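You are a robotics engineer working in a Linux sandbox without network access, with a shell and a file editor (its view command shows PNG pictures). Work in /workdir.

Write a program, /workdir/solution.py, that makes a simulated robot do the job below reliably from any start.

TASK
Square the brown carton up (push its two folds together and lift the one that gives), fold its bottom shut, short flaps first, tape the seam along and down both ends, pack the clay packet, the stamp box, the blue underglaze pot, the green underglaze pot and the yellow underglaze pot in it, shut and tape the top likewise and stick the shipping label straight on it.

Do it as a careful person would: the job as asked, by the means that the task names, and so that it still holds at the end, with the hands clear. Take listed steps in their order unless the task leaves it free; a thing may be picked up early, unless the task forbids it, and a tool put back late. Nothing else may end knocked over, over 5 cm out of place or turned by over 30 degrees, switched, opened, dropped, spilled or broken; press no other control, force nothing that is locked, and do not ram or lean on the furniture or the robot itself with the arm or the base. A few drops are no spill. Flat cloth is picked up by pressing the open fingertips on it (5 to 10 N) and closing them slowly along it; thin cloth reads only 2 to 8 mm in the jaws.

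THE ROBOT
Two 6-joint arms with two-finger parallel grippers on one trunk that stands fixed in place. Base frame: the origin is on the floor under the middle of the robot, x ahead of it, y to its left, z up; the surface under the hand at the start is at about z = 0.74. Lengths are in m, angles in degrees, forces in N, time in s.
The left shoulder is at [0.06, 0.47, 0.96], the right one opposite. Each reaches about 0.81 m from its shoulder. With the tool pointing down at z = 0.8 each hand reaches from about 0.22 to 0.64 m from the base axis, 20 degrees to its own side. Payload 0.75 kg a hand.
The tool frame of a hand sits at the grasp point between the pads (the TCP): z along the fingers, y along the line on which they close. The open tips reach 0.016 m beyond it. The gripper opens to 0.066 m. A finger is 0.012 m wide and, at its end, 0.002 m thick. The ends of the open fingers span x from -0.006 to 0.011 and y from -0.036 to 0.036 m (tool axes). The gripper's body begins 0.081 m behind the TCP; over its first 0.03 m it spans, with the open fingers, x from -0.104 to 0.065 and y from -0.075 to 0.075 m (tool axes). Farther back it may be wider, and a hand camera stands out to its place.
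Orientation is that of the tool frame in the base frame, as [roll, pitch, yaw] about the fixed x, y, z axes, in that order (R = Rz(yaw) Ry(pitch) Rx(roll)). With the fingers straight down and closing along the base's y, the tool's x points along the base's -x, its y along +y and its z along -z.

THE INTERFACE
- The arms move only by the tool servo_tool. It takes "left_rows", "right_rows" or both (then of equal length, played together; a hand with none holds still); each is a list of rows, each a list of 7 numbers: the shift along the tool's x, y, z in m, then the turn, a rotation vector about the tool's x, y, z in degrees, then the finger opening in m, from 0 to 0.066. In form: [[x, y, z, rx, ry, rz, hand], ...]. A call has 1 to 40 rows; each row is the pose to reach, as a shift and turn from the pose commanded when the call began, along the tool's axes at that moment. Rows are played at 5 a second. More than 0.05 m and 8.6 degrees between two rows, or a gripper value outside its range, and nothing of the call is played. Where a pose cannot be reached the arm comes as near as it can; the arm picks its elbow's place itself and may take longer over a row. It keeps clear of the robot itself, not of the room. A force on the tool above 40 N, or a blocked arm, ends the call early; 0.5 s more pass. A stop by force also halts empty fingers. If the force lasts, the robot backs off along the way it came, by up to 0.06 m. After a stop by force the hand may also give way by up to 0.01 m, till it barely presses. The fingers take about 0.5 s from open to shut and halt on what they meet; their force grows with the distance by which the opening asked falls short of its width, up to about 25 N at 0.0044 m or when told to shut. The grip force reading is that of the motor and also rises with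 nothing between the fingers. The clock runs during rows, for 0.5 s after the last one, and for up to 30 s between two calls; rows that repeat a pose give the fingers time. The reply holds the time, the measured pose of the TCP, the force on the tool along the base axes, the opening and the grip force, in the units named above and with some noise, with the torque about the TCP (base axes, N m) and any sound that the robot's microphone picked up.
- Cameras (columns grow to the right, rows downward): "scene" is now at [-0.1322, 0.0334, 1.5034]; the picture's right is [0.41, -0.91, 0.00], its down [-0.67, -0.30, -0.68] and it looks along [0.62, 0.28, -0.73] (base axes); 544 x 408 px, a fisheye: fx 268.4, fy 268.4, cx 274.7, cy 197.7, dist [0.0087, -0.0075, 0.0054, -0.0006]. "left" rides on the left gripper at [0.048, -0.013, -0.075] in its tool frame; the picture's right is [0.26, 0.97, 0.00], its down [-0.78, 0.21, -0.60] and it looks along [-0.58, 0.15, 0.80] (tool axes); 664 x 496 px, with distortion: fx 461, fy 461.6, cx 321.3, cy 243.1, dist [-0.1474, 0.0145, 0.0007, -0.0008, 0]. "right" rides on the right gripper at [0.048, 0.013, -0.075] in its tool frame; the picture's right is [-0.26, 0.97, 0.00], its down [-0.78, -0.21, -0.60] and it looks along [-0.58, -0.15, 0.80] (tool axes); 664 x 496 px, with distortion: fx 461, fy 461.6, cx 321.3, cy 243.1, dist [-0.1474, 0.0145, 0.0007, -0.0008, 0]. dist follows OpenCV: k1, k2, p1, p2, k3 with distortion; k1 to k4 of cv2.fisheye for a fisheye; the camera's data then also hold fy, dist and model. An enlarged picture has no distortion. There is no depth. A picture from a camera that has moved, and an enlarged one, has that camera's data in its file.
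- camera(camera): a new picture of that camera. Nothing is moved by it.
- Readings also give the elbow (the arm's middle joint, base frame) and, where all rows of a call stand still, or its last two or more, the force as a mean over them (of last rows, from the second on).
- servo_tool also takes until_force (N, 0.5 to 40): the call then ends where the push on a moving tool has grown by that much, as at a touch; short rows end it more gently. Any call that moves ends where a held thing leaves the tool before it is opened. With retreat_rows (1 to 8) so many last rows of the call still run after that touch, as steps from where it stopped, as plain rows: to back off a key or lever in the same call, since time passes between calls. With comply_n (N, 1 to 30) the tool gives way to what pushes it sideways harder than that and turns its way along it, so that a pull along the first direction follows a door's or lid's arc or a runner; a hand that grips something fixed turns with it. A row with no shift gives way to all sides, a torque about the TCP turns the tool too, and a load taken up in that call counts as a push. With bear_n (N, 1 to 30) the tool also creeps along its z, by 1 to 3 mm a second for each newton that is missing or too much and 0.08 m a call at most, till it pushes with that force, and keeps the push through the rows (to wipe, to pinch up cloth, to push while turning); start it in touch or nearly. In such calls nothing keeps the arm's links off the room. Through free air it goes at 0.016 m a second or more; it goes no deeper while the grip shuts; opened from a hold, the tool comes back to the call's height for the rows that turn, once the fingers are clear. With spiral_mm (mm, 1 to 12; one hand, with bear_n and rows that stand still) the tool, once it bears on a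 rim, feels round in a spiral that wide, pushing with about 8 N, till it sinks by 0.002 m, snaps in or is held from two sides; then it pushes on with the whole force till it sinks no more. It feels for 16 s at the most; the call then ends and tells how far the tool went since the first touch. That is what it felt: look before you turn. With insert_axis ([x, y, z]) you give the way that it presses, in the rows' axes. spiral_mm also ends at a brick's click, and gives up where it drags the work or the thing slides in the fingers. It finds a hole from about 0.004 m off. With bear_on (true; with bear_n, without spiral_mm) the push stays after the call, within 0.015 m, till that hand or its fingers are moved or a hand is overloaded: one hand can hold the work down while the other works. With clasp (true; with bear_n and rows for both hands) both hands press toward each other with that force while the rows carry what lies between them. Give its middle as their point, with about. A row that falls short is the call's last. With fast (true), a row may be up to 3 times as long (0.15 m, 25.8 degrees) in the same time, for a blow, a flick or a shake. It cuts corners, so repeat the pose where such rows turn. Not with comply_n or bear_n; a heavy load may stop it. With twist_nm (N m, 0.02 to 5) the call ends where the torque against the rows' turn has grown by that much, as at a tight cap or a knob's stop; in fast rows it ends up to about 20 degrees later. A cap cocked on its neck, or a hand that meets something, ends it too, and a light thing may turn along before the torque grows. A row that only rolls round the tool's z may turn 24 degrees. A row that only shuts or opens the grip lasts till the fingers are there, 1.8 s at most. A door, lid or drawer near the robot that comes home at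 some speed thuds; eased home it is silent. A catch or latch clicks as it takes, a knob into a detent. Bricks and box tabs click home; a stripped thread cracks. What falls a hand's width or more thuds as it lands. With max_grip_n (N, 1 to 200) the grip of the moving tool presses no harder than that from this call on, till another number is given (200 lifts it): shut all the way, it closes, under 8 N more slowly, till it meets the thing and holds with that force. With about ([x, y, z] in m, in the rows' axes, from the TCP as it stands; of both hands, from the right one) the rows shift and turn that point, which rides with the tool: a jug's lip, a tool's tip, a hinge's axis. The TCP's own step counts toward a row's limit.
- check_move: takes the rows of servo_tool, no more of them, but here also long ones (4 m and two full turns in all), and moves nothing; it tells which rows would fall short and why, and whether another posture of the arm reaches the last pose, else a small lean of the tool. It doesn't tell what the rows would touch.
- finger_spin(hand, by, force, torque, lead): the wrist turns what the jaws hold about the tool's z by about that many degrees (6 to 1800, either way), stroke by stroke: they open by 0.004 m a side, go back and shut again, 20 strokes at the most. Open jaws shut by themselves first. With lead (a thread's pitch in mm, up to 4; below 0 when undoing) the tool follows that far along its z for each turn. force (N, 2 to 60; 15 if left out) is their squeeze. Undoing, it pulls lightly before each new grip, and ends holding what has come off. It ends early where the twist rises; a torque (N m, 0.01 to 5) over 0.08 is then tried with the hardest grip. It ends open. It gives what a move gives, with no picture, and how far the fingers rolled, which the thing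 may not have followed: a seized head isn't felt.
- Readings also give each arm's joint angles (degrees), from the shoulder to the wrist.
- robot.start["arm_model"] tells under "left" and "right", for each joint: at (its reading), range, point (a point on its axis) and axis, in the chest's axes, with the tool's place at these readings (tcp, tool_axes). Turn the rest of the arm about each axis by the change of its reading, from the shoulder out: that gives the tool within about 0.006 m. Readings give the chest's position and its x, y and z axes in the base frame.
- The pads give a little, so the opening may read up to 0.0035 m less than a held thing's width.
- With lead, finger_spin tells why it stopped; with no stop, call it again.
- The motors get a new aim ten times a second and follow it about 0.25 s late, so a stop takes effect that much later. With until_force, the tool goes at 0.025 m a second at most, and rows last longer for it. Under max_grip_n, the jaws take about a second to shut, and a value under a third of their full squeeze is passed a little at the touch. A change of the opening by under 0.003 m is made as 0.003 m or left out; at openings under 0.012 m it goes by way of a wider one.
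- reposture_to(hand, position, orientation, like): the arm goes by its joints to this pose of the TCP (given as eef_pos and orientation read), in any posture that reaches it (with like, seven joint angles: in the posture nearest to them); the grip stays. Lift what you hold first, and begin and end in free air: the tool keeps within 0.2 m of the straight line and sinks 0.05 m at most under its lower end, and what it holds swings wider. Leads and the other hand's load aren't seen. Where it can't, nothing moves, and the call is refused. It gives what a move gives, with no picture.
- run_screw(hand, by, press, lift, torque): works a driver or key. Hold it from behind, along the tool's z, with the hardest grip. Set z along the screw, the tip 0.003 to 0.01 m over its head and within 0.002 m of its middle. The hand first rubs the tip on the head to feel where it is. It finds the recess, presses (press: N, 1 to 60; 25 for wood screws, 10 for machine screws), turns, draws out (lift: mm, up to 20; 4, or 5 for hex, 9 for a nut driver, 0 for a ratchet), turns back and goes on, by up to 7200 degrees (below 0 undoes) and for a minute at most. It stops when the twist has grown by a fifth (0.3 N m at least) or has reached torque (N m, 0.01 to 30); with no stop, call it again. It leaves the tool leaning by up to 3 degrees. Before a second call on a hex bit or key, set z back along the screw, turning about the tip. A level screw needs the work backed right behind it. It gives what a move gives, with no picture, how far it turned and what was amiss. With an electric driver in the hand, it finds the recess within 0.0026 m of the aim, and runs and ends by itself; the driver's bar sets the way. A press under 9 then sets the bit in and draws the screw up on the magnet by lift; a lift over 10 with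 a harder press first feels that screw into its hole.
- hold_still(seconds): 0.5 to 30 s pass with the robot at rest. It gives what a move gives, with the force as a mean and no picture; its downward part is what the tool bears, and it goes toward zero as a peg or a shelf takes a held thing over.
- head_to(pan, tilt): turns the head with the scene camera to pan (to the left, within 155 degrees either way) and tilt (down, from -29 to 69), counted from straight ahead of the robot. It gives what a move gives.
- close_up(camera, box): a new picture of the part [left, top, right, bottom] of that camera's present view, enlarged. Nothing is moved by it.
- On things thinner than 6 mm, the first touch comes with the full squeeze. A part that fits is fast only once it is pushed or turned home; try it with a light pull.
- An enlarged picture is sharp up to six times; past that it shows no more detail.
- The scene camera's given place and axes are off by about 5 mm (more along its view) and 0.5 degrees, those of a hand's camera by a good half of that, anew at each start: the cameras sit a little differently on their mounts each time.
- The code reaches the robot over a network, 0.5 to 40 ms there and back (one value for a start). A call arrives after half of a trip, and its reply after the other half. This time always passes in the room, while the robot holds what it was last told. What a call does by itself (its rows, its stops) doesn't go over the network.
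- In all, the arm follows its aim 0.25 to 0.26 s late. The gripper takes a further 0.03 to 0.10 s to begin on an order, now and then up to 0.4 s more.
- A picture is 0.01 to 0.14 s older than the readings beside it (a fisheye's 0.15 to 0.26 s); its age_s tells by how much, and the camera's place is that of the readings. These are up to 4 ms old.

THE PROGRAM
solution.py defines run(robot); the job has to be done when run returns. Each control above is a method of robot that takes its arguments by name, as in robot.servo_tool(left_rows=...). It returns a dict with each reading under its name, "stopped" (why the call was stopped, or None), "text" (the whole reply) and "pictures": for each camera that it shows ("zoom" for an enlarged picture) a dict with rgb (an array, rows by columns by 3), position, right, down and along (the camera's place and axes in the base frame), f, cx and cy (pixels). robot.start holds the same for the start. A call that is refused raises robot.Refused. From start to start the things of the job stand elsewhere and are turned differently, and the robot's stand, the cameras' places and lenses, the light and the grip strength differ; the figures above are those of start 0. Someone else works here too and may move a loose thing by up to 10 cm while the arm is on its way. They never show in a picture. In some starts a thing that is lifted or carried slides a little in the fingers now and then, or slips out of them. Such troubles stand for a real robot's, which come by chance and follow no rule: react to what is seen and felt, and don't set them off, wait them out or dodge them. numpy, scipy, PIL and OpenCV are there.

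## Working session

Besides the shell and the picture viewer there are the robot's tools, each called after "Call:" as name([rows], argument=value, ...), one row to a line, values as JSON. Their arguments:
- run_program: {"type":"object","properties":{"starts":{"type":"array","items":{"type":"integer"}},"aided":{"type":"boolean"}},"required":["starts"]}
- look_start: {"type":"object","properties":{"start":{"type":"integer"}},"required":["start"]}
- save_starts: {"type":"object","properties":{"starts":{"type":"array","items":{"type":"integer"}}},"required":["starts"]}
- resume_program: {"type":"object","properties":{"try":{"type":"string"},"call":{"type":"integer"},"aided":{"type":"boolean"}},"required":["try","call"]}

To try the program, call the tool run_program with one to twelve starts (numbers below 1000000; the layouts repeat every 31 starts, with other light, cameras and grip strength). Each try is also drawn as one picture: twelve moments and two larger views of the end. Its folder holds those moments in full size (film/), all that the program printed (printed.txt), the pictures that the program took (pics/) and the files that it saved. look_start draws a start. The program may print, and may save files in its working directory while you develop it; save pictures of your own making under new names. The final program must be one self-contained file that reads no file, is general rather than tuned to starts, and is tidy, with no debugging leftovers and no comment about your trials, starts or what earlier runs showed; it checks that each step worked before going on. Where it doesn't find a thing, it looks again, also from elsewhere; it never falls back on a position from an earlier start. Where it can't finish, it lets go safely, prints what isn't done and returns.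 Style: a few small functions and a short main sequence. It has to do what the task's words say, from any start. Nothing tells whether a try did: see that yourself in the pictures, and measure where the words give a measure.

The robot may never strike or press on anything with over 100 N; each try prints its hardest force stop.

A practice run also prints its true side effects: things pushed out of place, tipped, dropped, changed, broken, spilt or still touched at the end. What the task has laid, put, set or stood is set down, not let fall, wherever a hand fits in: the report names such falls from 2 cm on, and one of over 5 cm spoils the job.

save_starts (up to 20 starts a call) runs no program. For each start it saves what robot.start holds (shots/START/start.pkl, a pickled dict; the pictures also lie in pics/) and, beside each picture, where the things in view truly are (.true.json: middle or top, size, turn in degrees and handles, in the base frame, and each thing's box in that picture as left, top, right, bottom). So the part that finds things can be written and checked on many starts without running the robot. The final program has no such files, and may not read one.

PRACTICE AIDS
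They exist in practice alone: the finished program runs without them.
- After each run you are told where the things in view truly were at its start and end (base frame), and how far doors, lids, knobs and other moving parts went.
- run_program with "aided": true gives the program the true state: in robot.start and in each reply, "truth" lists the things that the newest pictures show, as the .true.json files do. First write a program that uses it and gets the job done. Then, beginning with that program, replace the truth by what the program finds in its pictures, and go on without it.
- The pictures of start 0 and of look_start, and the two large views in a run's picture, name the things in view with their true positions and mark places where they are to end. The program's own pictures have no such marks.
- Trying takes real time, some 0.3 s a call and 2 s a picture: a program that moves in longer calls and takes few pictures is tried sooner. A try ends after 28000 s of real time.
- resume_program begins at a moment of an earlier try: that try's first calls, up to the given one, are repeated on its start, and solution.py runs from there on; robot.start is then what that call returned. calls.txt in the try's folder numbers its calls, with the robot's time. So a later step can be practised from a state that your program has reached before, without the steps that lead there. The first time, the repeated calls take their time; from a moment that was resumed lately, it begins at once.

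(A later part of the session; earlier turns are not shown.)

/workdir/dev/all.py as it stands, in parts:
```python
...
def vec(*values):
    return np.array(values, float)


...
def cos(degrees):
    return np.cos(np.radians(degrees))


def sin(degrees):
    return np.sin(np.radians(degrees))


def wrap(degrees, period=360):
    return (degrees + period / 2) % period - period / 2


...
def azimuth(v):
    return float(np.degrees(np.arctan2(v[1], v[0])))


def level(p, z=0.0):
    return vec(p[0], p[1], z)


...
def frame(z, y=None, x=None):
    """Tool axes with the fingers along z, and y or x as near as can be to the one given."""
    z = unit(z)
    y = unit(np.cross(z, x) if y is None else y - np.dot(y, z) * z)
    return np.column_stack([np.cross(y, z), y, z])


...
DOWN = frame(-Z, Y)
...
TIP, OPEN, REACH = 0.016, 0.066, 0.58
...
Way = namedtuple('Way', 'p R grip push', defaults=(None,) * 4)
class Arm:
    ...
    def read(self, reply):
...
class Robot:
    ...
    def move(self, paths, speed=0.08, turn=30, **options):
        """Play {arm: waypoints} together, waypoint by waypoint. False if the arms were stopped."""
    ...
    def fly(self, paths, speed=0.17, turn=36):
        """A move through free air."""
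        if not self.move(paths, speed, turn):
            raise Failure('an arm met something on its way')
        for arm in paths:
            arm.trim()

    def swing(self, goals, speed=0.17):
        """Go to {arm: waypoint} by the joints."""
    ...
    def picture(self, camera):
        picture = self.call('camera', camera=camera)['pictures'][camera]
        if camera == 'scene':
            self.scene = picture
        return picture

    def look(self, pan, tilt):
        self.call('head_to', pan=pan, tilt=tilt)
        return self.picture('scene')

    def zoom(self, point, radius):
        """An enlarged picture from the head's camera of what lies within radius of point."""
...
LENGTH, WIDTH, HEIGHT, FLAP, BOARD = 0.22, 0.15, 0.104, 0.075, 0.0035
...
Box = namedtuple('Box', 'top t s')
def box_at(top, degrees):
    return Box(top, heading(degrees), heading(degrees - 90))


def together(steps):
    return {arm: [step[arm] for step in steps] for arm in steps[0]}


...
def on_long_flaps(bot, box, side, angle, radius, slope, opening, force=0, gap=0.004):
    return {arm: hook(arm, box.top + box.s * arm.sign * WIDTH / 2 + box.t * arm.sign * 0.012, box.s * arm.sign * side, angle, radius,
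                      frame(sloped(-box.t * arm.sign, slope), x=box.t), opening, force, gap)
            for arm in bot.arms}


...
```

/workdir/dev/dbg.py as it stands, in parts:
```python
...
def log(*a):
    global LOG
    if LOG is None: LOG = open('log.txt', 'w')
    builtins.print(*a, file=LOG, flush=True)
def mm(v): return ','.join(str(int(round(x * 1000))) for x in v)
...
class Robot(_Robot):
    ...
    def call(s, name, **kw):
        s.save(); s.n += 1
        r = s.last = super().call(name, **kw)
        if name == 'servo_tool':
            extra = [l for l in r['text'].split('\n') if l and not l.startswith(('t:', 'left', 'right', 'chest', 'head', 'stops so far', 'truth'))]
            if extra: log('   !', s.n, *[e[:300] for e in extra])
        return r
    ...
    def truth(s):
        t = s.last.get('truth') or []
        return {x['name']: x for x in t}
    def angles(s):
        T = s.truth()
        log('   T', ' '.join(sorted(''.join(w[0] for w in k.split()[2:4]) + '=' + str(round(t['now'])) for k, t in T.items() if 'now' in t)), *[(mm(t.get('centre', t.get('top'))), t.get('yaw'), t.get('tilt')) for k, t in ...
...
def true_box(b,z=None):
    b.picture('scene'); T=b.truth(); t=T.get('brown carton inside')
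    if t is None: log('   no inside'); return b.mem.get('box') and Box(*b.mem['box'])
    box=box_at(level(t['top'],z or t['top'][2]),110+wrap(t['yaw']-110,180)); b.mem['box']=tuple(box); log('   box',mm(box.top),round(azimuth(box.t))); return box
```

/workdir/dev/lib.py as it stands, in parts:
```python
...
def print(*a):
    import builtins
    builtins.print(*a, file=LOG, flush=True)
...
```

```bash
cd /workdir; cat dev/p2_moves.py dev/p3_flaps.py dev/p4_tape.py dev/p5_items.py
```

```text
# ---------------------------------------------------------------- moving the upright carton

LENGTH, WIDTH, HEIGHT, FLAP, BOARD = 0.22, 0.15, 0.104, 0.075, 0.0035
DIAGONAL, SLANT = 0.1383, 34.7
CLASP_DEPTH = 0.066

# The upright carton: the middle of its upper rim, the way along the seam (to the left) and the way across it.
Box = namedtuple('Box', 'top t s')


def box_at(top, degrees):
    return Box(top, heading(degrees), heading(degrees - 90))


def together(steps):
    return {arm: [step[arm] for step in steps] for arm in steps[0]}


def clasp(bot, centre, direction, roll, force=0, gap=0.0, tilt=6):
    """The open jaws astride two opposite corners; at roll 0 the cameras are up, at -180 down."""
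    ways = {}
    for arm in bot.arms:
        out = heading(direction) * arm.sign
        R = rot(np.cross(out, Z), tilt) @ rot(heading(direction), roll) @ frame(-out, x=Z)
        ways[arm] = at_tip(centre + out * (DIAGONAL - 0.02 + gap), R, 0.04, -out * force)
    return ways


# ---------------------------------------------------------------- the flaps

def hook(arm, hinge, way, angle, radius, R, opening, force, gap):
    """The jaws astride a flap that is bent toward way by angle, the hind fingertip gap behind its middle."""
    behind = Z * sin(angle) - way * cos(angle)
    ahead = R[:, 1] * np.sign(R[:, 1] @ way)
    tip = hinge + (Z * cos(angle) + way * sin(angle)) * radius + behind * gap
    return arm.touch(tip + ahead * opening / 2, R, opening, -behind * force)


def on_short_flaps(bot, box, angle, radius, slope, opening, force=0, gap=0.004):
    hinge = box.top - Z * 0.004 + box.s * 0.008
    return {arm: hook(arm, hinge + box.t * arm.sign * LENGTH / 2, -box.t * arm.sign, angle, radius,
                      rot(box.t, -6) @ frame(sloped(-box.t * arm.sign, slope), x=-box.s), opening, force, gap)
            for arm in bot.arms}


def on_long_flaps(bot, box, side, angle, radius, slope, opening, force=0, gap=0.004):
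    return {arm: hook(arm, box.top + box.s * arm.sign * WIDTH / 2 + box.t * arm.sign * 0.012, box.s * arm.sign * side, angle, radius,
                      frame(sloped(-box.t * arm.sign, slope), x=box.t), opening, force, gap)
            for arm in bot.arms}


def spread_long_flaps(bot, box, angle):
    """Bend both long flaps outward, out of the way of the short ones."""
    bot.swing(on_long_flaps(bot, box, 1, 0, 0.125, 60, 0.06, gap=0.028))
    bot.fly(on_long_flaps(bot, box, 1, 0, 0.052, 60, 0.06, gap=0.028))
    bot.move(together([on_long_flaps(bot, box, 1, a, 0.052, 60, 0.05, 2, 0) for a in np.linspace(0, angle, 4)]), 0.06)
    bot.angles()
    bot.fly(together([on_long_flaps(bot, box, 1, angle / 2, radius, 60, 0.06, gap=0.02) for radius in (0.052, 0.125)]), 0.1)


def fold_short_flaps(bot, box):
    """Fold both short flaps far into the carton and hold them till they spring back no farther than level."""
    bot.swing(on_short_flaps(bot, box, 0, 0.125, 75, 0.06, gap=0.032))
    bot.fly(on_short_flaps(bot, box, 0, 0.052, 75, 0.06, gap=0.032))
    bot.move(together([on_short_flaps(bot, box, *pose) for pose in
                       ((0, 0.052, 75, 0.036, 0, 0.016), (0, 0.052, 72, 0.036, 1), (30, 0.052, 70, 0.036, 2), (60, 0.048, 68, 0.03, 2),
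                        (90, 0.042, 68, 0.02, 3), (120, 0.04, 76, 0.014, 3), (145, 0.038, 86, 0.014, 4), (170, 0.038, 94, 0.014, 6))]), 0.06)
    bot.call('hold_still', seconds=8)
    bot.angles(); bot.zoom(box.top, .25)
    bot.move(together([on_short_flaps(bot, box, angle, radius, slope, 0.014, 0, 0.012) for angle, radius, slope in
                       ((140, 0.038, 86), (105, 0.035, 76), (40, 0.06, 72), (10, 0.125, 72))]))


def fold_long_flaps(bot, box):
    """Fold both long flaps shut."""
    bot.swing(on_long_flaps(bot, box, -1, -20, 0.125, 60, 0.06, gap=0.028))
    bot.fly(on_long_flaps(bot, box, -1, -20, 0.052, 60, 0.06, gap=0.032))
    bot.move(together([on_long_flaps(bot, box, -1, *pose) for pose in
                       ((-20, 0.052, 60, 0.045, 0, 0.016), (0, 0.052, 60, 0.036, 1), (30, 0.052, 60, 0.036, 3), (60, 0.048, 58, 0.03, 4),
                        (92, 0.046, 56, 0.014, 8))]), 0.06)
    bot.call('hold_still', seconds=8)
    bot.angles(); bot.zoom(box.top, .25)


def hold_long_flaps(bot, box):
    """The left hand takes both long flaps over, with a fingertip on each."""
    left, right = bot.arms
    R = frame(sloped(-box.t, 56), x=box.t)
    spot = box.top + box.t * 0.08
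    bot.move({left: [Way(left.goal.p + box.s * 0.015 + Z * 0.06, push=ZERO), left.touch(spot + box.s * 0.015 + Z * 0.07, R, 0.06)]})
    bot.angles()
    bot.move({left: [left.touch(spot + box.s * 0.012 + Z * 0.035, R, 0.06, -Z * 2), left.touch(spot + Z * 0.008, R, 0.06, -Z * 10)]}, 0.05)
    bot.fly({right: Way(right.goal.p - box.t * 0.08 + Z * 0.08, push=ZERO)})


# ---------------------------------------------------------------- the tape gun

# The gun's axes: x from the middle of the handle to the nose, z up as it lies on its side.
ROLLER, NOSE, GUN_MIDDLE = vec(0.235, -0.033, 0), vec(0.247, 0, -0.029), vec(0.11, 0.01, 0)
PIVOT = 36
GUN_GRIP = Way(vec(0.035, 0, -0.002), frame(sloped(X, 90 - PIVOT), x=X))


def with_gun(point, place, axes, grip=0, push=None):
    """The waypoint that brings that point of the gun to place."""
    return Way(place + axes @ (GUN_GRIP.p - point), axes @ GUN_GRIP.R, grip, push)


def on_its_nose(handle, yaw, tilt, grip=0, push=None):
    """The gun tipped up from where it lies. Up to PIVOT it turns between the fingers of the upright hand."""
    way = with_gun(NOSE, handle + rot(Z, yaw) @ NOSE, rot(Z, yaw) @ rot(Y, tilt), grip, push)
    return way._replace(R=rot(Z, yaw) @ rot(Y, max(tilt, PIVOT)) @ GUN_GRIP.R)


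def reachable_yaw(arm, handle, yaw):
    """The turn nearest to yaw at which the wrist can tip the gun up."""
    for change in sorted(range(-25, 26), key=abs):
        joints = [arm.solve(*on_its_nose(handle, yaw + change, tilt)[:2]) for tilt in (0, PIVOT, 50)]
        if all(q is not None and q[4] > 0 and abs(q[5] - joints[0][5]) < 90 for q in joints):
            return yaw + change
    raise Failure('the tape gun is out of reach')


def gun_aloft(box):
    return with_gun(GUN_GRIP.p, vec(0.4, -0.4, 1.14), rot(Z, azimuth(box.t) + 90) @ rot(Y, 55))


def take_gun(bot, handle, yaw, box):
    right = bot.right
    way = on_its_nose(handle, yaw, 0, 0.05)
    bot.swing({right: way._replace(p=way.p + Z * 0.2)})
    bot.fly({right: way._replace(p=way.p + Z * 0.04)})
    bot.fly({right: way}, 0.06)
    bot.move({right: [Way(grip=0)] * 7}, max_grip_n=12)
    bot.move({right: [on_its_nose(handle, yaw, tilt, 0, Z * 2.5) for tilt in (12, 24, PIVOT)]}, 0.06)
    bot.move({right: [Way()] * 4}, max_grip_n=200)
    bot.move({right: on_its_nose(handle, yaw, 50)})
    right.hold(4.5, *(GUN_GRIP.R.T @ (point - GUN_GRIP.p) for point in (GUN_MIDDLE, ROLLER)))
    bot.fly({right: Way(right.goal.p + Z * 0.1, push=ZERO)})
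    bot.swing({right: gun_aloft(box)})


def put_gun_back(bot, handle, yaw, box):
    right = bot.right
    way = on_its_nose(handle, yaw, 50)
    bot.fly({right: gun_aloft(box)})
    bot.swing({right: way._replace(p=way.p + Z * 0.1)})
    bot.move({right: [way._replace(p=way.p + Z * 0.03), on_its_nose(handle, yaw, PIVOT, 0, -Z * 2)]}, 0.06)
    right.hold(0, ZERO, ZERO)
    bot.move({right: [on_its_nose(handle, yaw, tilt, 0, -Z * 2) for tilt in (PIVOT, PIVOT, PIVOT, 24, 12, 0, 0)]}, 0.06, max_grip_n=12)
    bot.move({right: [Way(grip=0.05, push=ZERO)] * 3}, max_grip_n=200)
    bot.fly({right: Way(right.goal.p + Z * 0.2)})


def roller_at(box, along, up, pitch, forward=0, down=0):
    """The gun's roller over the seam, its handle raised by pitch from the way that it rolls."""
    x = -box.t * cos(pitch) - Z * sin(pitch)
    axes = np.column_stack([x, np.cross(-box.s, x), -box.s])
    return with_gun(ROLLER, box.top + box.t * along + Z * up, axes, 0, box.t * forward - Z * down)


def roll_tape(bot, box):
    """Up the far end, along the seam and down the near end, the left hand keeping the carton shut and in place."""
    left, right = bot.arms

    def roll(*poses):
        bot.move({right: [roller_at(box, *pose) for pose in poses]}, 0.045)
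        rep(bot, box, poses[-1])

    slant = frame(sloped(rot(Z, -39) @ -box.t, 50), x=-X)
    bot.fly({right: [roller_at(box, -0.17, 0.05, 102), roller_at(box, -0.155, -0.045, 106)]}, 0.12)
    roll((-0.122, -0.045, 108, 6), (-0.122, -0.045, 108, 6))
    roll((-0.122, 0, 108, 6, -1), (-0.122, 0.02, 106, 3, -1), (-0.116, 0.032, 102, 2, -1), (-0.106, 0.032, 100, 1), (-0.106, 0.018, 100, 0, 8))
    roll((-0.085, 0.018, 95, 2, 8), (-0.01, 0.018, 82, 2, 8))
    bot.fly({left: [Way(push=ZERO), Way(left.goal.p + Z * 0.03 + box.t * 0.02), Way(left.goal.p + Z * 0.05 + box.t * 0.06 + box.s * 0.12),
                    left.touch(box.top + box.s * 0.16 + Z * 0.05, slant, 0)]})
    roll((0.05, 0.018, 60, 2, 7), (0.085, 0.018, 44, 2, 6))
    spot = box.top - box.t * 0.02 + box.s * 0.02
    bot.fly({left: left.touch(spot + Z * 0.04, slant)})
    bot.move({left: left.touch(spot + Z * 0.003, slant, 0, -Z * 12)}, 0.04)
    roll((0.11, 0.02, 32, 2, 5), (0.118, 0.018, 28, 0, 4), (0.124, 0.012, 26, -3, 3), (0.126, 0, 26, -6, 2), (0.126, -0.036, 26, -6, 2))
    roll((0.126, -0.036, 58, -5))
    bot.fly({right: [roller_at(box, 0.17, -0.03, 56), roller_at(box, 0.17, 0.07, 75)]}, 0.12)
    bot.fly({left: [Way(push=ZERO), Way(left.goal.p + Z * 0.03), Way(left.goal.p + Z * 0.1 + Y * 0.15)]})


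# ---------------------------------------------------------------- the goods

# Width (between the jaws), length and height.
GOODS = {'clay packet': (0.052, 0.085, 0.038), 'stamp box': (0.05, 0.075, 0.032),
         'blue pot': (0.042, 0.042, 0.046), 'green pot': (0.042, 0.042, 0.046), 'yellow pot': (0.042, 0.042, 0.046)}
GRASP_HEIGHT, CARRY_HEIGHT = 0.033, 0.12

# Where one of the goods stands, and the direction of its width.
Place = namedtuple('Place', 'p yaw')


def upright(arm, point, yaw, grip=None):
    """The hand straight down at point, closing along yaw, its camera the way that suits the wrist."""
    toward = azimuth(point - arm.shoulder)
    return Way(point, frame(-Z, heading(toward + 90 + wrap(yaw - toward - 90, 180))), grip)


def pick(bot, name, place):
    left = bot.left
    way = upright(left, level(place.p, TABLE + GRASP_HEIGHT), place.yaw, OPEN)
    bot.swing({left: way._replace(p=level(way.p, TABLE + CARRY_HEIGHT))})
    bot.fly({left: way._replace(p=way.p + Z * 0.04)}, 0.1)
    bot.fly({left: way}, 0.06)
    bot.move({left: [Way(grip=0)] * 6}, max_grip_n=18)
    log('   grip', name, left.width)
    bot.fly({left: Way(level(way.p, TABLE + CARRY_HEIGHT))}, 0.1)


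def set_down(bot, name, way):
    left = bot.left
    bot.fly({left: way._replace(p=way.p + Z * 0.03)}, 0.1)
    bot.move({left: way._replace(p=way.p - Z * 0.003)}, 0.04)
    bot.move({left: [Way(grip=min(OPEN, GOODS[name][0] + 0.012))] * 3}, max_grip_n=200)


def park(bot, name, place, spot):
    left = bot.left
    pick(bot, name, place)
    way = upright(left, level(spot, TABLE + GRASP_HEIGHT), 90)
    bot.swing({left: way._replace(p=level(spot, TABLE + CARRY_HEIGHT))})
    set_down(bot, name, way)
    bot.fly({left: Way(level(spot, TABLE + CARRY_HEIGHT))}, 0.1)
```

```bash
cd /workdir; cat dev/dbg.py dev/b.sh dev/k.sh dev/l.sh; cat dev/e2.py dev/e7.py
```

```text
# ---- DEV ONLY
import builtins, json, pickle
np.set_printoptions(precision=4, suppress=True, linewidth=200)
LOG = None
RESUME = None
def log(*a):
    global LOG
    if LOG is None: LOG = open('log.txt', 'w')
    builtins.print(*a, file=LOG, flush=True)
def mm(v): return ','.join(str(int(round(x * 1000))) for x in v)
def ii(v): return ','.join(str(int(round(x))) for x in v)
Arm.__str__ = lambda s: f"{s.side[0].upper()} p{mm(s.p)} e{mm(s.p-s.goal.p)} r{ii(rotvec(s.R@s.goal.R.T))} f{ii(s.force)} w{s.width*1000:.0f} q{ii(s.q)} |"
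_Robot = Robot
class Robot(_Robot):
    def __init__(s, api):
        s.n = 0; s.last = api.start; s.quiet = False; s.mem = {}
        if RESUME:
            s.api = api; st = pickle.loads(RESUME); s.n = st['n']; s.mem = st['mem']
            s.left, s.right = Arm.__new__(Arm), Arm.__new__(Arm); s.arms = (s.left, s.right)
            for a, k in zip(s.arms, ('left', 'right')): a.hold(0, ZERO, ZERO); a.__dict__.update(st[k]); a.goal = Way(*a.goal); a.goal_q = a.q
            s.scene = dict(st['scene'], rgb=np.zeros((408, 544, 3), np.uint8))
        else: super().__init__(api)
        s.sf = open('state.pkl', 'wb')
    def save(s):
        st = dict(n=s.n, mem=s.mem, scene={k: v for k, v in s.scene.items() if k != 'rgb'}, **{a.side: dict(a.__dict__, goal=tuple(a.goal)) for a in s.arms})
        pickle.dump(st, s.sf); s.sf.flush()
    def call(s, name, **kw):
        s.save(); s.n += 1
        r = s.last = super().call(name, **kw)
        if name == 'servo_tool':
            extra = [l for l in r['text'].split('\n') if l and not l.startswith(('t:', 'left', 'right', 'chest', 'head', 'stops so far', 'truth'))]
            if extra: log('   !', s.n, *[e[:300] for e in extra])
        return r
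    def play(s, steps, options):
        for a in steps[0]:
            q = a.goal_q
            for i, st in enumerate(steps):
                q2 = a.solve(st[a].p, st[a].R, q)
                if q2 is None: log('   ! no IK', s.n + 1, a.side, i, mm(st[a].p), 'd', round(norm(st[a].p - st[a].R @ Z * HAND - a.shoulder), 3)); break
                if np.abs(q2 - q).max() > 40: log('   ! jump', s.n + 1, a.side, i, ii(q), ii(q2))
                q = q2
        ok = super().play(steps, options)
        if not s.quiet or not ok: log(s.n, *steps[0])
        return ok
    def truth(s):
        t = s.last.get('truth') or []
        return {x['name']: x for x in t}
    def angles(s):
        T = s.truth()
        log('   T', ' '.join(sorted(''.join(w[0] for w in k.split()[2:4]) + '=' + str(round(t['now'])) for k, t in T.items() if 'now' in t)), *[(mm(t.get('centre', t.get('top'))), t.get('yaw'), t.get('tilt')) for k, t in T.items() if k in ('brown carton', 'brown carton inside')])
    def st(s, box, k=''):
        T = s.truth(); B = lambda p: mm([(np.array(p) - box.top) @ a for a in (box.t, box.s, Z)])
        log(k, *[n[0] + ':' + B(T['brown carton ' + n + ' wall']['centre']) for n in ('left', 'right') if 'brown carton ' + n + ' wall' in T], *[a.side[0].upper() + B(a.tip()) + ' e' + mm(a.p - a.goal.p) for a in s.arms],
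            ' '.join(sorted(''.join(w[0] for w in k.split()[2:4]) + '=' + str(round(t['now'])) for k, t in T.items() if 'now' in t and 'back wall' not in k and 'right wall' not in k)))
    def gun(s):
        t = s.truth().get('red tape gun'); log('   G', t and {k: v for k, v in t.items() if k in ('centre', 'yaw', 'tilt', 'handles', 'foot_top_z')})
    def parts(s, word='carton'):
        for k, t in s.truth().items():
            if word in k: log('   P', k, *[t[x] for x in ('centre', 'top', 'size', 'yaw', 'tilt', 'now', 'foot_top_z') if x in t])
def rep(b,box,k=''):
    R=b.right; g=b.truth().get('red tape gun'); T=b.truth()
    ang=' '.join(sorted(''.join(w[0] for w in n.split()[2:4])+'='+str(round(t['now'])) for n,t in T.items() if 'now' in t and 'back wall' not in n and 'right wall' not in n))
    B=lambda p:mm([(np.array(p)-box.top)@a for a in(box.t,box.s,Z)])
    if not g: return log(k,'no gun',ang)
    h=np.array(g['handles'][0]); d=unit(np.array(g['centre'])-h); G0=R.R@GUN_GRIP.R.T; gz=unit(G0[:,2]-(G0[:,2]@d)*d); gx=cos(11)*d-sin(11)*np.cross(gz,d); gy=np.cross(gz,gx)
    log(k,'true',B(h+gx*ROLLER[0]+gy*ROLLER[1]),'be',round(np.degrees(np.arctan2(-gx[2],-gx@box.t))),'read',B(R.p+G0@(ROLLER-GUN_GRIP.p)),'w',R.width,*[n[0]+':'+B(T['brown carton '+n+' wall']['centre']) for n in('left','right') if 'brown carton '+n+' wall' in T],ang)
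def loadpic(f):
    p = json.load(open(f[:-4] + '.json')); p['rgb'] = cv2.imread(f)[..., ::-1].copy()
    for k in ('position', 'right', 'down', 'along'): p[k] = np.array(p[k])
    return p
def run(api):
    b = Robot(api)
    try: main(b)
    except Failure as e:
        import traceback; log('FAILURE', e, [(f.name, f.lineno) for f in traceback.extract_tb(e.__traceback__)][1:])
    finally: b.save()
def true_goods(b):
    b.picture('scene'); out={}
    for k,t in b.truth().items():
        n=k.replace(' underglaze','')
        if n in GOODS: out[n]=Place(np.array(t['centre']),t['yaw'] if 'pot' not in n else 90)
    return out
def true_box(b,z=None):
    b.picture('scene'); T=b.truth(); t=T.get('brown carton inside')
    if t is None: log('   no inside'); return b.mem.get('box') and Box(*b.mem['box'])
    box=box_at(level(t['top'],z or t['top'][2]),110+wrap(t['yaw']-110,180)); b.mem['box']=tuple(box); log('   box',mm(box.top),round(azimuth(box.t))); return box
#!/bin/bash
# b.sh NAME [RUN CALL]
cd /workdir; cat dev/p?_*.py dev/dbg.py > dev/all.py; cat dev/all.py dev/$1.py > solution.py
if [ -n "$2" ]; then python3 - "$2" "$3" <<'PY'
import sys,glob,pickle
sys.path.insert(0,'/workdir/dev')
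d=sorted(glob.glob(f'/workdir/runs/{sys.argv[1]}*'))[0]
f=open(d+'/state.pkl','rb'); st=[]
while True:
    try: st.append(pickle.load(f))
    except EOFError: break
st=[x for x in st if x['n']==int(sys.argv[2])][-1]
open('/workdir/solution.py','a').write(f'\nRESUME = {pickle.dumps(st)!r}\n'); print(d)
PY
fi
python3 -m py_compile solution.py
#!/bin/bash
# build + mock: k.sh NAME [RUN CALL]; Q=q for all lines, S=start
cd /workdir; dev/b.sh $@ && python3 dev/mock.py ${S:-22} $Q 2>&1 | sed 's/ e[-0-9,]* r[-0-9,]* f[-0-9,]*//g' | tail -${N:-30}
#!/bin/bash
d=$(ls -td /workdir/runs/*$2/ | head -1); cat $d/log.txt | sed 's/ [a-z][bt]=-\?0\b//g; s/(the readings.*//; s/; the commanded pose.*//' | if [ "$1" = q ]; then cat; else sed 's/ q[-0-9,]*//g'; fi | cut -c1-250; tail -8 $d/printed.txt
def main(b):
    L,R=b.arms; b.look(-12,48); u=-Y; b.quiet=True
    C0=vec(.429,-.042,TABLE); A=C0-u*.113; C=C0+u*.263
    FL=lambda e:frame(sloped(u,e),x=-X); RR=frame(sloped(-u,52),x=-Z)
    tl=lambda p,e=65,push=ZERO:at_tip(p,FL(e),0,push)
    tr=lambda p,push=ZERO:at_tip(p-RR@X*.008,RR,.04,push)
    b.swing({L:tl(A-u*.02+Z*.12),R:tr(C+u*.02+Z*.12)})
    b.fly({L:tl(A-u*.018+Z*.025),R:tr(C+u*.025+Z*.025)},.1)
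    b.move({L:tl(A-u*.018+Z*.003,push=-Z*4),R:tr(C+u*.025+Z*.005,-Z*3)},.04)
    zl,zr=L.p[2],R.p[2]
    b.move({L:Way(level(tl(A).p,zl),push=-Z*4+u*9),R:Way(level(tr(C).p,zr),push=-Z*3-u*9)},.04)
    A=level(L.tip(),zl-.0145); pr=level(R.p,zr); A[0]=pr[0]=.429; b.quiet=False
    b.move({L:tl(A,push=-Z*5+u*20),R:Way(pr,push=-u*20-Z*2)},.04)
    arc=lambda th:(u*(cos(th)-1)+Z*(sin(th)-.035))*.147
    ls,rs=[],[]
    for th,F,e,s in ((12,18,65,0),(25,11,62,.015),(45,7,58,.04),(62,5,53,.075),(75,4,49,.105),(86,3,46,.125)):
        d=unit(u*.37+arc(th)); ls.append(tl(A+u*s,e,-Z*2+d*(F+2)));rs.append(Way(pr+arc(th)+u*s,push=-d*F))
    b.move({L:ls,R:rs},.05); b.angles()
    A=level(A+u*s,TABLE); pr=pr+u*s
    b.move({R:Way(pr+arc(88),push=-Z*9-u*3)}); b.angles()
    roof=lambda th,along:A+u*(along+.147*cos(th))+Z*(.147*sin(th)+.007)
    b.move({L:[tl(A-u*.03+Z*.02,46),tl(A-u*.04+Z*.19,55),tl(roof(88,.07)+Z*.03,60)]},.12); b.angles()
    b.move({L:tl(roof(88,.07),60,-Z*10-u*2)},.04); b.angles(); b.zoom(roof(88,.11),.2)
    b.move({R:[Way(R.goal.p+u*.01+Z*.02,push=ZERO),tr(roof(88,.19)+Z*.02)]}); b.angles()
    b.move({R:tr(roof(88,.19),-Z*11-u*2)},.04); b.angles()
    b.move({L:[tl(roof(88,.07)+Z*.03,60),tl(roof(88,-.15)+Z*.1,60)]},.12); b.angles()
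    for top in (135,145,155,165):
        b.move({R:[tr(roof(th,.19),-Z*F-u*F*k) for th,F,k in ((100,10,.25),(112,8,.1),(125,6,0),(135,5,0),(top,4,0))]},.07); b.angles()
        b.zoom(roof(135,.11),.24)
        b.move({R:[tr(roof(th,.19),-Z*F) for th,F in ((135,3),(125,3),(112,3),(100,3),(88,3))]},.07); b.angles()
        b.move({R:tr(roof(85,.19)+Z*.02)}); b.angles()
        th=[t['now'] for k,t in b.truth().items() if 'left wall' in k and 'now' in t][0]
        b.move({R:tr(roof(th,.19)+Z*.02)}); b.move({R:[tr(roof(th,.19),-Z*8),tr(roof(88,.19),-Z*10-u*2)]},.05); b.angles()
def main(b):
    L,R=b.arms; b.quiet=True
    b.fly({R:Way(R.goal.p+Z*.05,push=ZERO)}); b.look(-12,48)
    c=vec(.444,-.171,TABLE); f0=-3; f1=45
    def hand(P,az,be,e,grip,r=.05,off=ZERO):
        f=heading(az); H=P-sloped(f,be)*.187+sloped(f,be-90)*.155; z=sloped(f,e)
        return Way(H-z*r+off,frame(z,x=np.cross(f,Z)),grip)
    P0=c+heading(f0)*.131
    w=hand(P0,f0,0,25,.066,.11,-Z*.035)
    b.swing({R:w._replace(p=w.p+Z*.1),L:Way(vec(.3,.4,1.05),DOWN)}); b.fly({R:w,L:Way()}); b.fly({R:hand(P0,f0,0,25,.066,.05,-Z*.018),L:Way()},.06)
    b.move({R:[hand(P0,f0,0,25,.02),hand(P0,f0,0,25,0),Way(),Way()]},.03)
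    end=vec(.395,-.05,TABLE); P1=end-heading(f1)*.079
    b.move({R:[hand(P0,f0,15,40,0),hand((P0+P1)/2,(f0+f1)/2,24,52,0),hand(P1,f1+2,26,52,0),hand(P1,f1,27,52,0)]}); b.angles()
    b.move({R:[hand(P1,f1,be,e,0,.05,-Z*dz) for be,e,dz in((35,54,.007),(45,58,.009),(60,62,.009),(75,63,.006),(90,64,0))]})
    b.move({R:[Way(grip=.04),Way()]}); b.fly({R:hand(P1,f1,90,64,.04,.14)}); b.fly({R:Way(R.goal.p-Y*.15)}); b.zoom(end+Z*.13,.25); b.angles()
    b.quiet=False
    def see():
        b.picture('scene'); T=b.truth().get('brown carton inside'); box=box_at(level(T['top'],.927),T['yaw']+180) if T else box_at(level(end,.927),135); b.mem['box']=tuple(box); return box
    fold_short_flaps(b,see()); b.angles(); box=see(); fold_long_flaps(b,box); hold_long_flaps(b,box); b.angles(); b.zoom(box.top,.2)
```

```bash
cd /workdir; cat dev/e8.py dev/e11.py dev/e12.py dev/mock.py dev/m.py; ls runs | tail -5; cat tmp/lay.py tmp/top.py
```

```text
def see(b):
    b.picture('scene'); T=b.truth().get('brown carton inside'); box=box_at(level(T['top'],.927),T['yaw']+180) if T else box_at(vec(.4,-.07,.927),135); b.mem['box']=tuple(box); b.st(box); return box
def main(b):
    b.look(-12,48); b.quiet=True
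    spread_long_flaps(b,see(b),55); fold_short_flaps(b,see(b)); box=see(b); fold_long_flaps(b,box); hold_long_flaps(b,box); b.angles(); b.zoom(box.top,.2)
def main(b):
    L,R=b.arms; b.look(-12,48); box=box_at(vec(.398,-.076,.931)-heading(49)*.008,139); b.quiet=True
    H=vec(.363,-.481,.769); yaw=reachable_yaw(R,H,-7); log(yaw)
    take_gun(b,H,yaw,box); b.picture('scene'); roll_tape(b,box); log(b.last.keys()); put_gun_back(b,H,yaw,box); b.picture('scene'); b.gun(); b.zoom(box.top,.17); b.angles()
    box=box_at(vec(.401,-.074,.931),139); P=box_at(vec(.36,.0,.931),95); b.quiet=False
    shove(b,box,box_at(vec(.38,-.06,.931),95),.86,0); b.picture('scene'); b.angles()
    turn_over(b,box_at(vec(.38,-.06,.931),95),box_at(vec(.38,-.06,.931),95)); b.zoom(vec(.38,-.06,.85),.25); b.angles()
def main(b):
    L,R=b.arms; b.look(-12,48); b.quiet=True
    b.swing({L:Way(vec(.3,.47,1.05),DOWN),R:Way(vec(.3,-.4,1.05),DOWN)})
    slots=[vec(x,y,0) for y in(.45,.36) for x in(.5,.39,.28)]
    G=true_goods(b)
    for (n,p),s in zip(sorted(G.items(),key=lambda k:-k[1].p[1]),slots): park(b,n,p,s)
    b.swing({L:Way(vec(.22,.3,1.1),DOWN)}); log({k:(mm(v.p),v.yaw) for k,v in true_goods(b).items()}); b.zoom(vec(.4,.4,.76),.25)
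    box=true_box(b,.93); c=box.top-Z*CLASP_DEPTH; d=azimuth(box.t)-SLANT; air=vec(.38,-.04,.99); end=level(air,TABLE+CLASP_DEPTH); F=15; b.quiet=False
    b.swing(clasp(b,c+Z*.08,d,12,0,.07)); b.fly(clasp(b,c,d,12,0,.05)); b.move(clasp(b,c,d,12,F),.04); b.zoom(c,.25); b.angles()
    for p,dd,ro in((c+Z*.04,d,12),(air,100,12),(air,100,-78),(air,100,-168),(end+Z*.03,100,-168),(end,100,-168)):
        if not b.move(clasp(b,p,dd,ro,F)): return
        b.zoom(c+Z*.03,.28); b.angles()
        if norm(L.p-R.p)<.225 and b.last.get("t"): return
    b.fly(together([clasp(b,end,100,-168),clasp(b,end+Z*.01,100,-168,0,.05),clasp(b,end+Z*.12,100,-168,0,.07,30)]),.1); true_box(b); b.angles()
# kinematic dry run of solution.py: mock.py [START] [q]
import sys,os,pickle,runpy,numpy as np
from scipy.spatial.transform import Rotation as Ro
os.chdir('/workdir/tmp'); g=runpy.run_path('/workdir/solution.py')
class Api:
    def __init__(s):
        s.start=pickle.load(open(f'/workdir/shots/{sys.argv[1] if len(sys.argv)>1 else 22}/start.pkl','rb'))
        s.k={k:g['Arm'](k,s.start) for k in('left','right')}
        s.c={k:(a.p,a.R) for k,a in s.k.items()}; s.w={k:.066 for k in s.k}
        if g.get('RESUME'):
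            st=pickle.loads(g['RESUME'])
            for k in s.k: s.c[k]=st[k]['command']; s.k[k].q=st[k]['q']
    def reply(s):
        r=dict(stopped=None,text='',pictures={k:s.start['pictures'][k if k!='zoom' else 'scene'] for k in('scene','left','right','zoom')})
        r['truth']=[dict(name='brown carton inside',top=[.38,-.06,.92],yaw=-float(os.environ.get('YAW',39)))]+[dict(name=n,centre=c,yaw=y) for n,c,y in(('clay packet',[.393,.279,.759],7),('stamp box',[.492,.137,.756],-51),('blue pot',[.34,.128,.763],0),('green pot',[.5,.263,.763],0),('yellow pot',[.318,.215,.763],0))]
        for k,(p,R) in s.c.items():
            q=s.k[k].solve(p,R,s.k[k].q); s.k[k].q=s.k[k].q if q is None else q
            r.update({k+'_eef_pos':p,k+'_orientation':Ro.from_matrix(R).as_euler('xyz',degrees=True),k+'_contact_force':np.zeros(3),k+'_width':s.w[k],k+'_joint angles':np.insert(s.k[k].q,2,0)})
        return r
    def servo_tool(s,**kw):
        for k in s.k:
            rows=kw.get(k+'_rows')
            if rows:
                assert len(rows)<=40,len(rows); a=np.array([[0]*7]+rows,float); assert a[1:,6].min()>=0 and a[:,6].max()<=.066
                assert np.linalg.norm(np.diff(a[:,:3],axis=0),axis=1).max()<=.05
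                Q=Ro.from_rotvec(a[:,3:6],degrees=True); m=np.degrees((Q[:-1].inv()*Q[1:]).magnitude()).max(); assert m<=8.6,m
                p,R=s.c[k]; lo=999; fast=0
                for row,Qi in zip(a[1:],Q[1:]):
                    q=s.k[k].solve(p+R@row[:3],R@Qi.as_matrix(),s.k[k].q)
                    if q is not None: fast=max(fast,abs(q-s.k[k].q).max()); s.k[k].q=q; lo=min(lo,abs(q[4]))
                if lo<15 or fast>25: g['log']('   ! wrist',k,'min q5',round(lo),'step',round(fast))
                s.c[k]=(p+R@a[-1,:3],R@Q[-1].as_matrix()); s.w[k]=a[-1,6]
        return s.reply()
    def __getattr__(s,n): return lambda **kw:s.reply()
g['run'](Api())
t=open('log.txt').read().split('\n')
print('\n'.join(l for l in t if l.startswith(('   !','FAIL')) or (len(sys.argv)>2 and l[:1].isdigit())))
#!/usr/bin/env python3
# montage: m.py RUN [cols] [size] [filter...]  -> tmp/m.png
import sys,glob,cv2,numpy as np,os
run=sys.argv[1]
cv2.imwrite('/workdir/tmp/m.png',np.zeros((8,8,3),np.uint8))
d=sorted(glob.glob(f'/workdir/runs/{run}*'),key=os.path.getmtime)[-1] if run!='-' else sorted(glob.glob('/workdir/runs/*'),key=os.path.getmtime)[-1]
cols=int(sys.argv[2]) if len(sys.argv)>2 else 3
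S=int(sys.argv[3]) if len(sys.argv)>3 else 500
fs=[f for f in sorted(glob.glob(d+'/pics/*.png')) if not os.path.basename(f).startswith('000')]
fl=sys.argv[4:]
def ok(f):
    b=os.path.basename(f); n=int(b.split('_')[0])
    if not fl: return 'scene' not in b
    nums=[x for x in fl if x[0].isdigit()]; cams=[x for x in fl if not x[0].isdigit()]
    a=not nums or any((int(x.split('-')[0])<=n<=int(x.split('-')[-1])) for x in nums)
    return a and (any(c in b for c in cams) if cams else True)
ims=[]
for f in fs:
    if not ok(f): continue
    i=cv2.imread(f); k=S/max(i.shape[:2]); i=cv2.resize(i,None,fx=k,fy=k,interpolation=cv2.INTER_AREA if k<1 else cv2.INTER_CUBIC)
    cv2.putText(i,os.path.basename(f)[:-4],(4,16),0,0.55,(0,255,255),2); ims.append(i)
H=max(i.shape[0] for i in ims)
ims=[np.pad(i,((0,H-i.shape[0]),(0,S-i.shape[1]),(0,0))) for i in ims]
while len(ims)%cols: ims.append(ims[0]*0)
cv2.imwrite('/workdir/tmp/m.png',np.vstack([np.hstack(ims[r:r+cols]) for r in range(0,len(ims),cols)]))
print(d,len(ims))
050_start22
051_start22
052_start22
053_start22
054_start22
import json,glob,cv2,numpy as np,sys
sys.path.insert(0,'dev')
ims=[]
S=260
def P(p): return (int((0.55-p[1])*S),int((0.95-p[0])*S))
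for s in range(31):
    T={}
    for f in glob.glob(f'shots/{s}/pics/*.true.json'):
        t=json.load(open(f)); t=t['things'] if isinstance(t,dict) else t
        for x in t: T[x['name']]=x
    im=np.full((int(.8*S),int(1.25*S),3),255,np.uint8)
    for g in np.arange(-.6,.6,.2): cv2.line(im,P((1,g)),P((0,g)),(220,220,220) if abs(g)>.01 else (150,150,150))
    for g in (.2,.4,.6,.8): cv2.line(im,P((g,1)),P((g,-1)),(220,220,220))
    def box(c,sz,yaw,col,th=1):
        a=np.radians(yaw);u=np.array([np.cos(a),np.sin(a)]);v=np.array([-u[1],u[0]])
        cv2.polylines(im,[np.array([P(np.array(c[:2])+i*u*sz[0]/2+j*v*sz[1]/2) for i,j in((1,1),(1,-1),(-1,-1),(-1,1))])],True,col,th)
    for k,x in T.items():
        if 'size' not in x or 'centre' not in x: continue
        if k=='brown carton':
            a=np.radians(x['yaw']);u=np.array([np.cos(a),np.sin(a)])
            box(np.array(x['centre'][:2])+u*.075,(.37,.254),x['yaw'],(0,100,180),2); box(x['centre'],(.22,.104),x['yaw'],(0,100,180))
        else: box(x['centre'],x['size'],x['yaw'],(0,0,255) if 'gun' in k else (0,160,0) if any(w in k for w in('pot','clay pack','stamp')) else (90,90,90))
    cv2.putText(im,str(s),(3,15),0,.5,(0,0,0),1); cv2.rectangle(im,(0,0),im.shape[1::-1],(0,0,0))
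    ims.append(im)
while len(ims)%5: ims.append(ims[0]*0)
cv2.imwrite('tmp/m.png',np.vstack([np.hstack(ims[r:r+5]) for r in range(0,len(ims),5)]))
import sys,glob; sys.path.insert(0,'dev')
from all import *
ims=[]
res=.005
xs=np.arange(.95,.15,-res); ys=np.arange(.6,-.8,-res)
P=np.stack(np.broadcast_arrays(xs[:,None],ys[None],TABLE),-1)
for s in range(31):
    pic=loadpic(f'shots/{s}/pics/000_scene.png')
    u=project(pic,P).reshape(len(xs),len(ys),2).astype(np.float32)
    im=cv2.remap(pic['rgb'][...,::-1],u[...,0],u[...,1],cv2.INTER_LINEAR)
    for g in np.arange(-.6,.6,.2): im[::3,int(round((.6-g)/res))]=(255,255,0) if abs(g)<.01 else 255
    for g in (.2,.4,.6,.8): im[int(round((.95-g)/res)),::3]=255
    cv2.putText(im,str(s),(3,15),0,.5,(0,255,255),2); ims.append(im)
while len(ims)%6: ims.append(ims[0]*0)
cv2.imwrite('tmp/m.png',np.vstack([np.hstack(ims[r:r+6]) for r in range(0,len(ims),6)]))
```

View /workdir/start0/pics/000_scene.png

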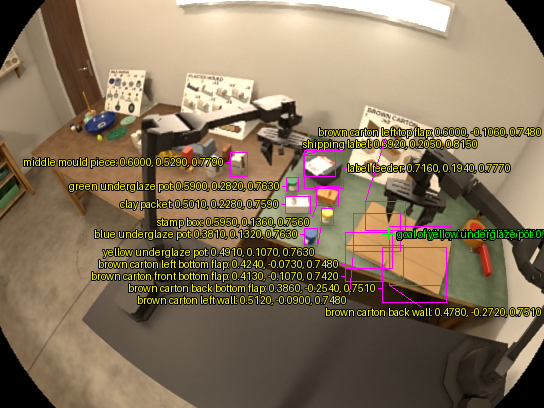

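```bash
cd /workdir
tail -3 runs/054_start22/calls.txt | cut -c1-200; python3 - <<'E'
import json,glob
fs=sorted(glob.glob('/workdir/runs/054_start22/pics/*.json'))
print(fs[-3:])
E
tail -30 runs/054_start22/printed.txt | cut -c1-300; ls runs/054_start22
```

```text
182 341.5 s close_up
183 344.9 s servo_tool
184 344.9 s camera
['/workdir/runs/054_start22/pics/219_zoom.json', '/workdir/runs/054_start22/pics/221_zoom.json', '/workdir/runs/054_start22/pics/223_scene.json']
calls.txt
film
film.png
log.txt
pics
printed.txt
solution.py
state.pkl
```

```bash
cd /workdir; python3 - <<'E'
s=open('dev/dbg.py').read()
i=s.index('def true_box')
s=s[:i]+'''def true_box(b,z=None,near=110):
    b.picture('scene'); T=b.truth(); C=lambda n:T.get('brown carton'+n) and np.array(T['brown carton'+n]['centre'])
    f,k,l,r=C(''),C(' back wall'),C(' left wall'),C(' right wall')
    if f is not None and k is not None: c=(f+k)/2; az=azimuth(f-k)+90
    elif l is not None and r is not None: c=(l+r)/2; az=azimuth(l-r)
    else: log('   no walls',[n for n in T if 'carton' in n]); return Box(*b.mem['box'])
    box=box_at(level(c,z or c[2]+.052),near+wrap(az-near,180)); b.mem['box']=tuple(box); log('   box',mm(box.top),round(azimuth(box.t),1),'c',mm(c),*([round(azimuth(l-r)%180,1)] if l is not None and r is not None else [])); return box
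'''
open('dev/dbg.py','w').write(s)
E
cat > dev/e13.py <<'E'
def along_short_flaps(bot, box, angle, radius, opening):
    ways = {}
    for arm in bot.arms:
        out = box.t * arm.sign
        along = Z * cos(angle) + out * sin(angle)
        ways[arm] = Way(box.top - Z * 0.004 + out * LENGTH / 2 + along * radius, frame(-along, x=-box.s), opening)
    return ways

def carry(bot, box, goal, angle):
    bot.swing(along_short_flaps(bot, box, angle, 0.14, OPEN))
    bot.fly(along_short_flaps(bot, box, angle, 0.055, OPEN), 0.1)
    bot.move(together([along_short_flaps(bot, box, angle, 0.055, w) for w in (0.045, 0.03, 0.02, 0.012, 0, 0, 0)]))
    log('pinch', *bot.arms); bot.angles()
    path = [box_at(box.top + (goal.top - box.top) * k + Z * up, azimuth(box.t) + (azimuth(goal.t) - azimuth(box.t)) * k)
            for k, up in ((0, 0.006), (0.33, 0.006), (0.67, 0.006), (1, 0.006), (1, 0))]
    bot.move(together([along_short_flaps(bot, b, angle, 0.055, 0) for b in path]), 0.06)

def main(b):
    L,R=b.arms; b.look(5,50); b.quiet=True
    b.fly({a:Way(a.goal.p+Z*.08) for a in b.arms})
    box=true_box(b,.851,90); b.angles()
    P=box_at(vec(.36,.06,.851),90)
    carry(b,box,P,0); true_box(b,.851,90); b.angles()
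    b.move(together([along_short_flaps(b,P,a,.055,w) for a,w in ((20,0),(40,0),(60,0),(80,0),(85,0))]),.06); b.angles(); b.call('hold_still',seconds=6); b.zoom(P.top,.28); b.angles()
    b.move(together([along_short_flaps(b,P,50,r,w) for r,w in ((.055,0),(.055,.02),(.055,.04),(.13,.05))]))
    box=true_box(b,.851,90); b.angles()
    b.swing(on_long_flaps(b, box, 1, 0, 0.125, 60, 0.06, gap=0.028))
    b.fly(on_long_flaps(b, box, 1, 0, 0.052, 60, 0.06, gap=0.028))
    b.move(together([on_long_flaps(b, box, 1, a, r, 60, w, f, 0) for a,r,w,f in ((0,.052,.05,1),(30,.052,.04,2),(60,.052,.03,2),(90,.05,.014,3),(112,.05,.014,3))]), 0.06)
    b.call('hold_still',seconds=6); b.zoom(P.top,.28); b.angles()
    b.fly(together([on_long_flaps(b, box, 1, a, radius, 60, .014, gap=0.02) for a,radius in ((80,.05),(50,.05),(30,.125))]), 0.1)
    b.swing({L:Way(vec(.3,.4,1.0),DOWN),R:Way(vec(.3,-.4,1.05),DOWN)})
    box=true_box(b,.851,90); b.angles(); b.zoom(P.top,.25)
E
Q=q dev/k.sh e13 054 184
```

```text
/workdir/runs/054_start22
FAILURE a pose is out of reach [('main', 649), ('carry', 636), ('swing', 251)]
```

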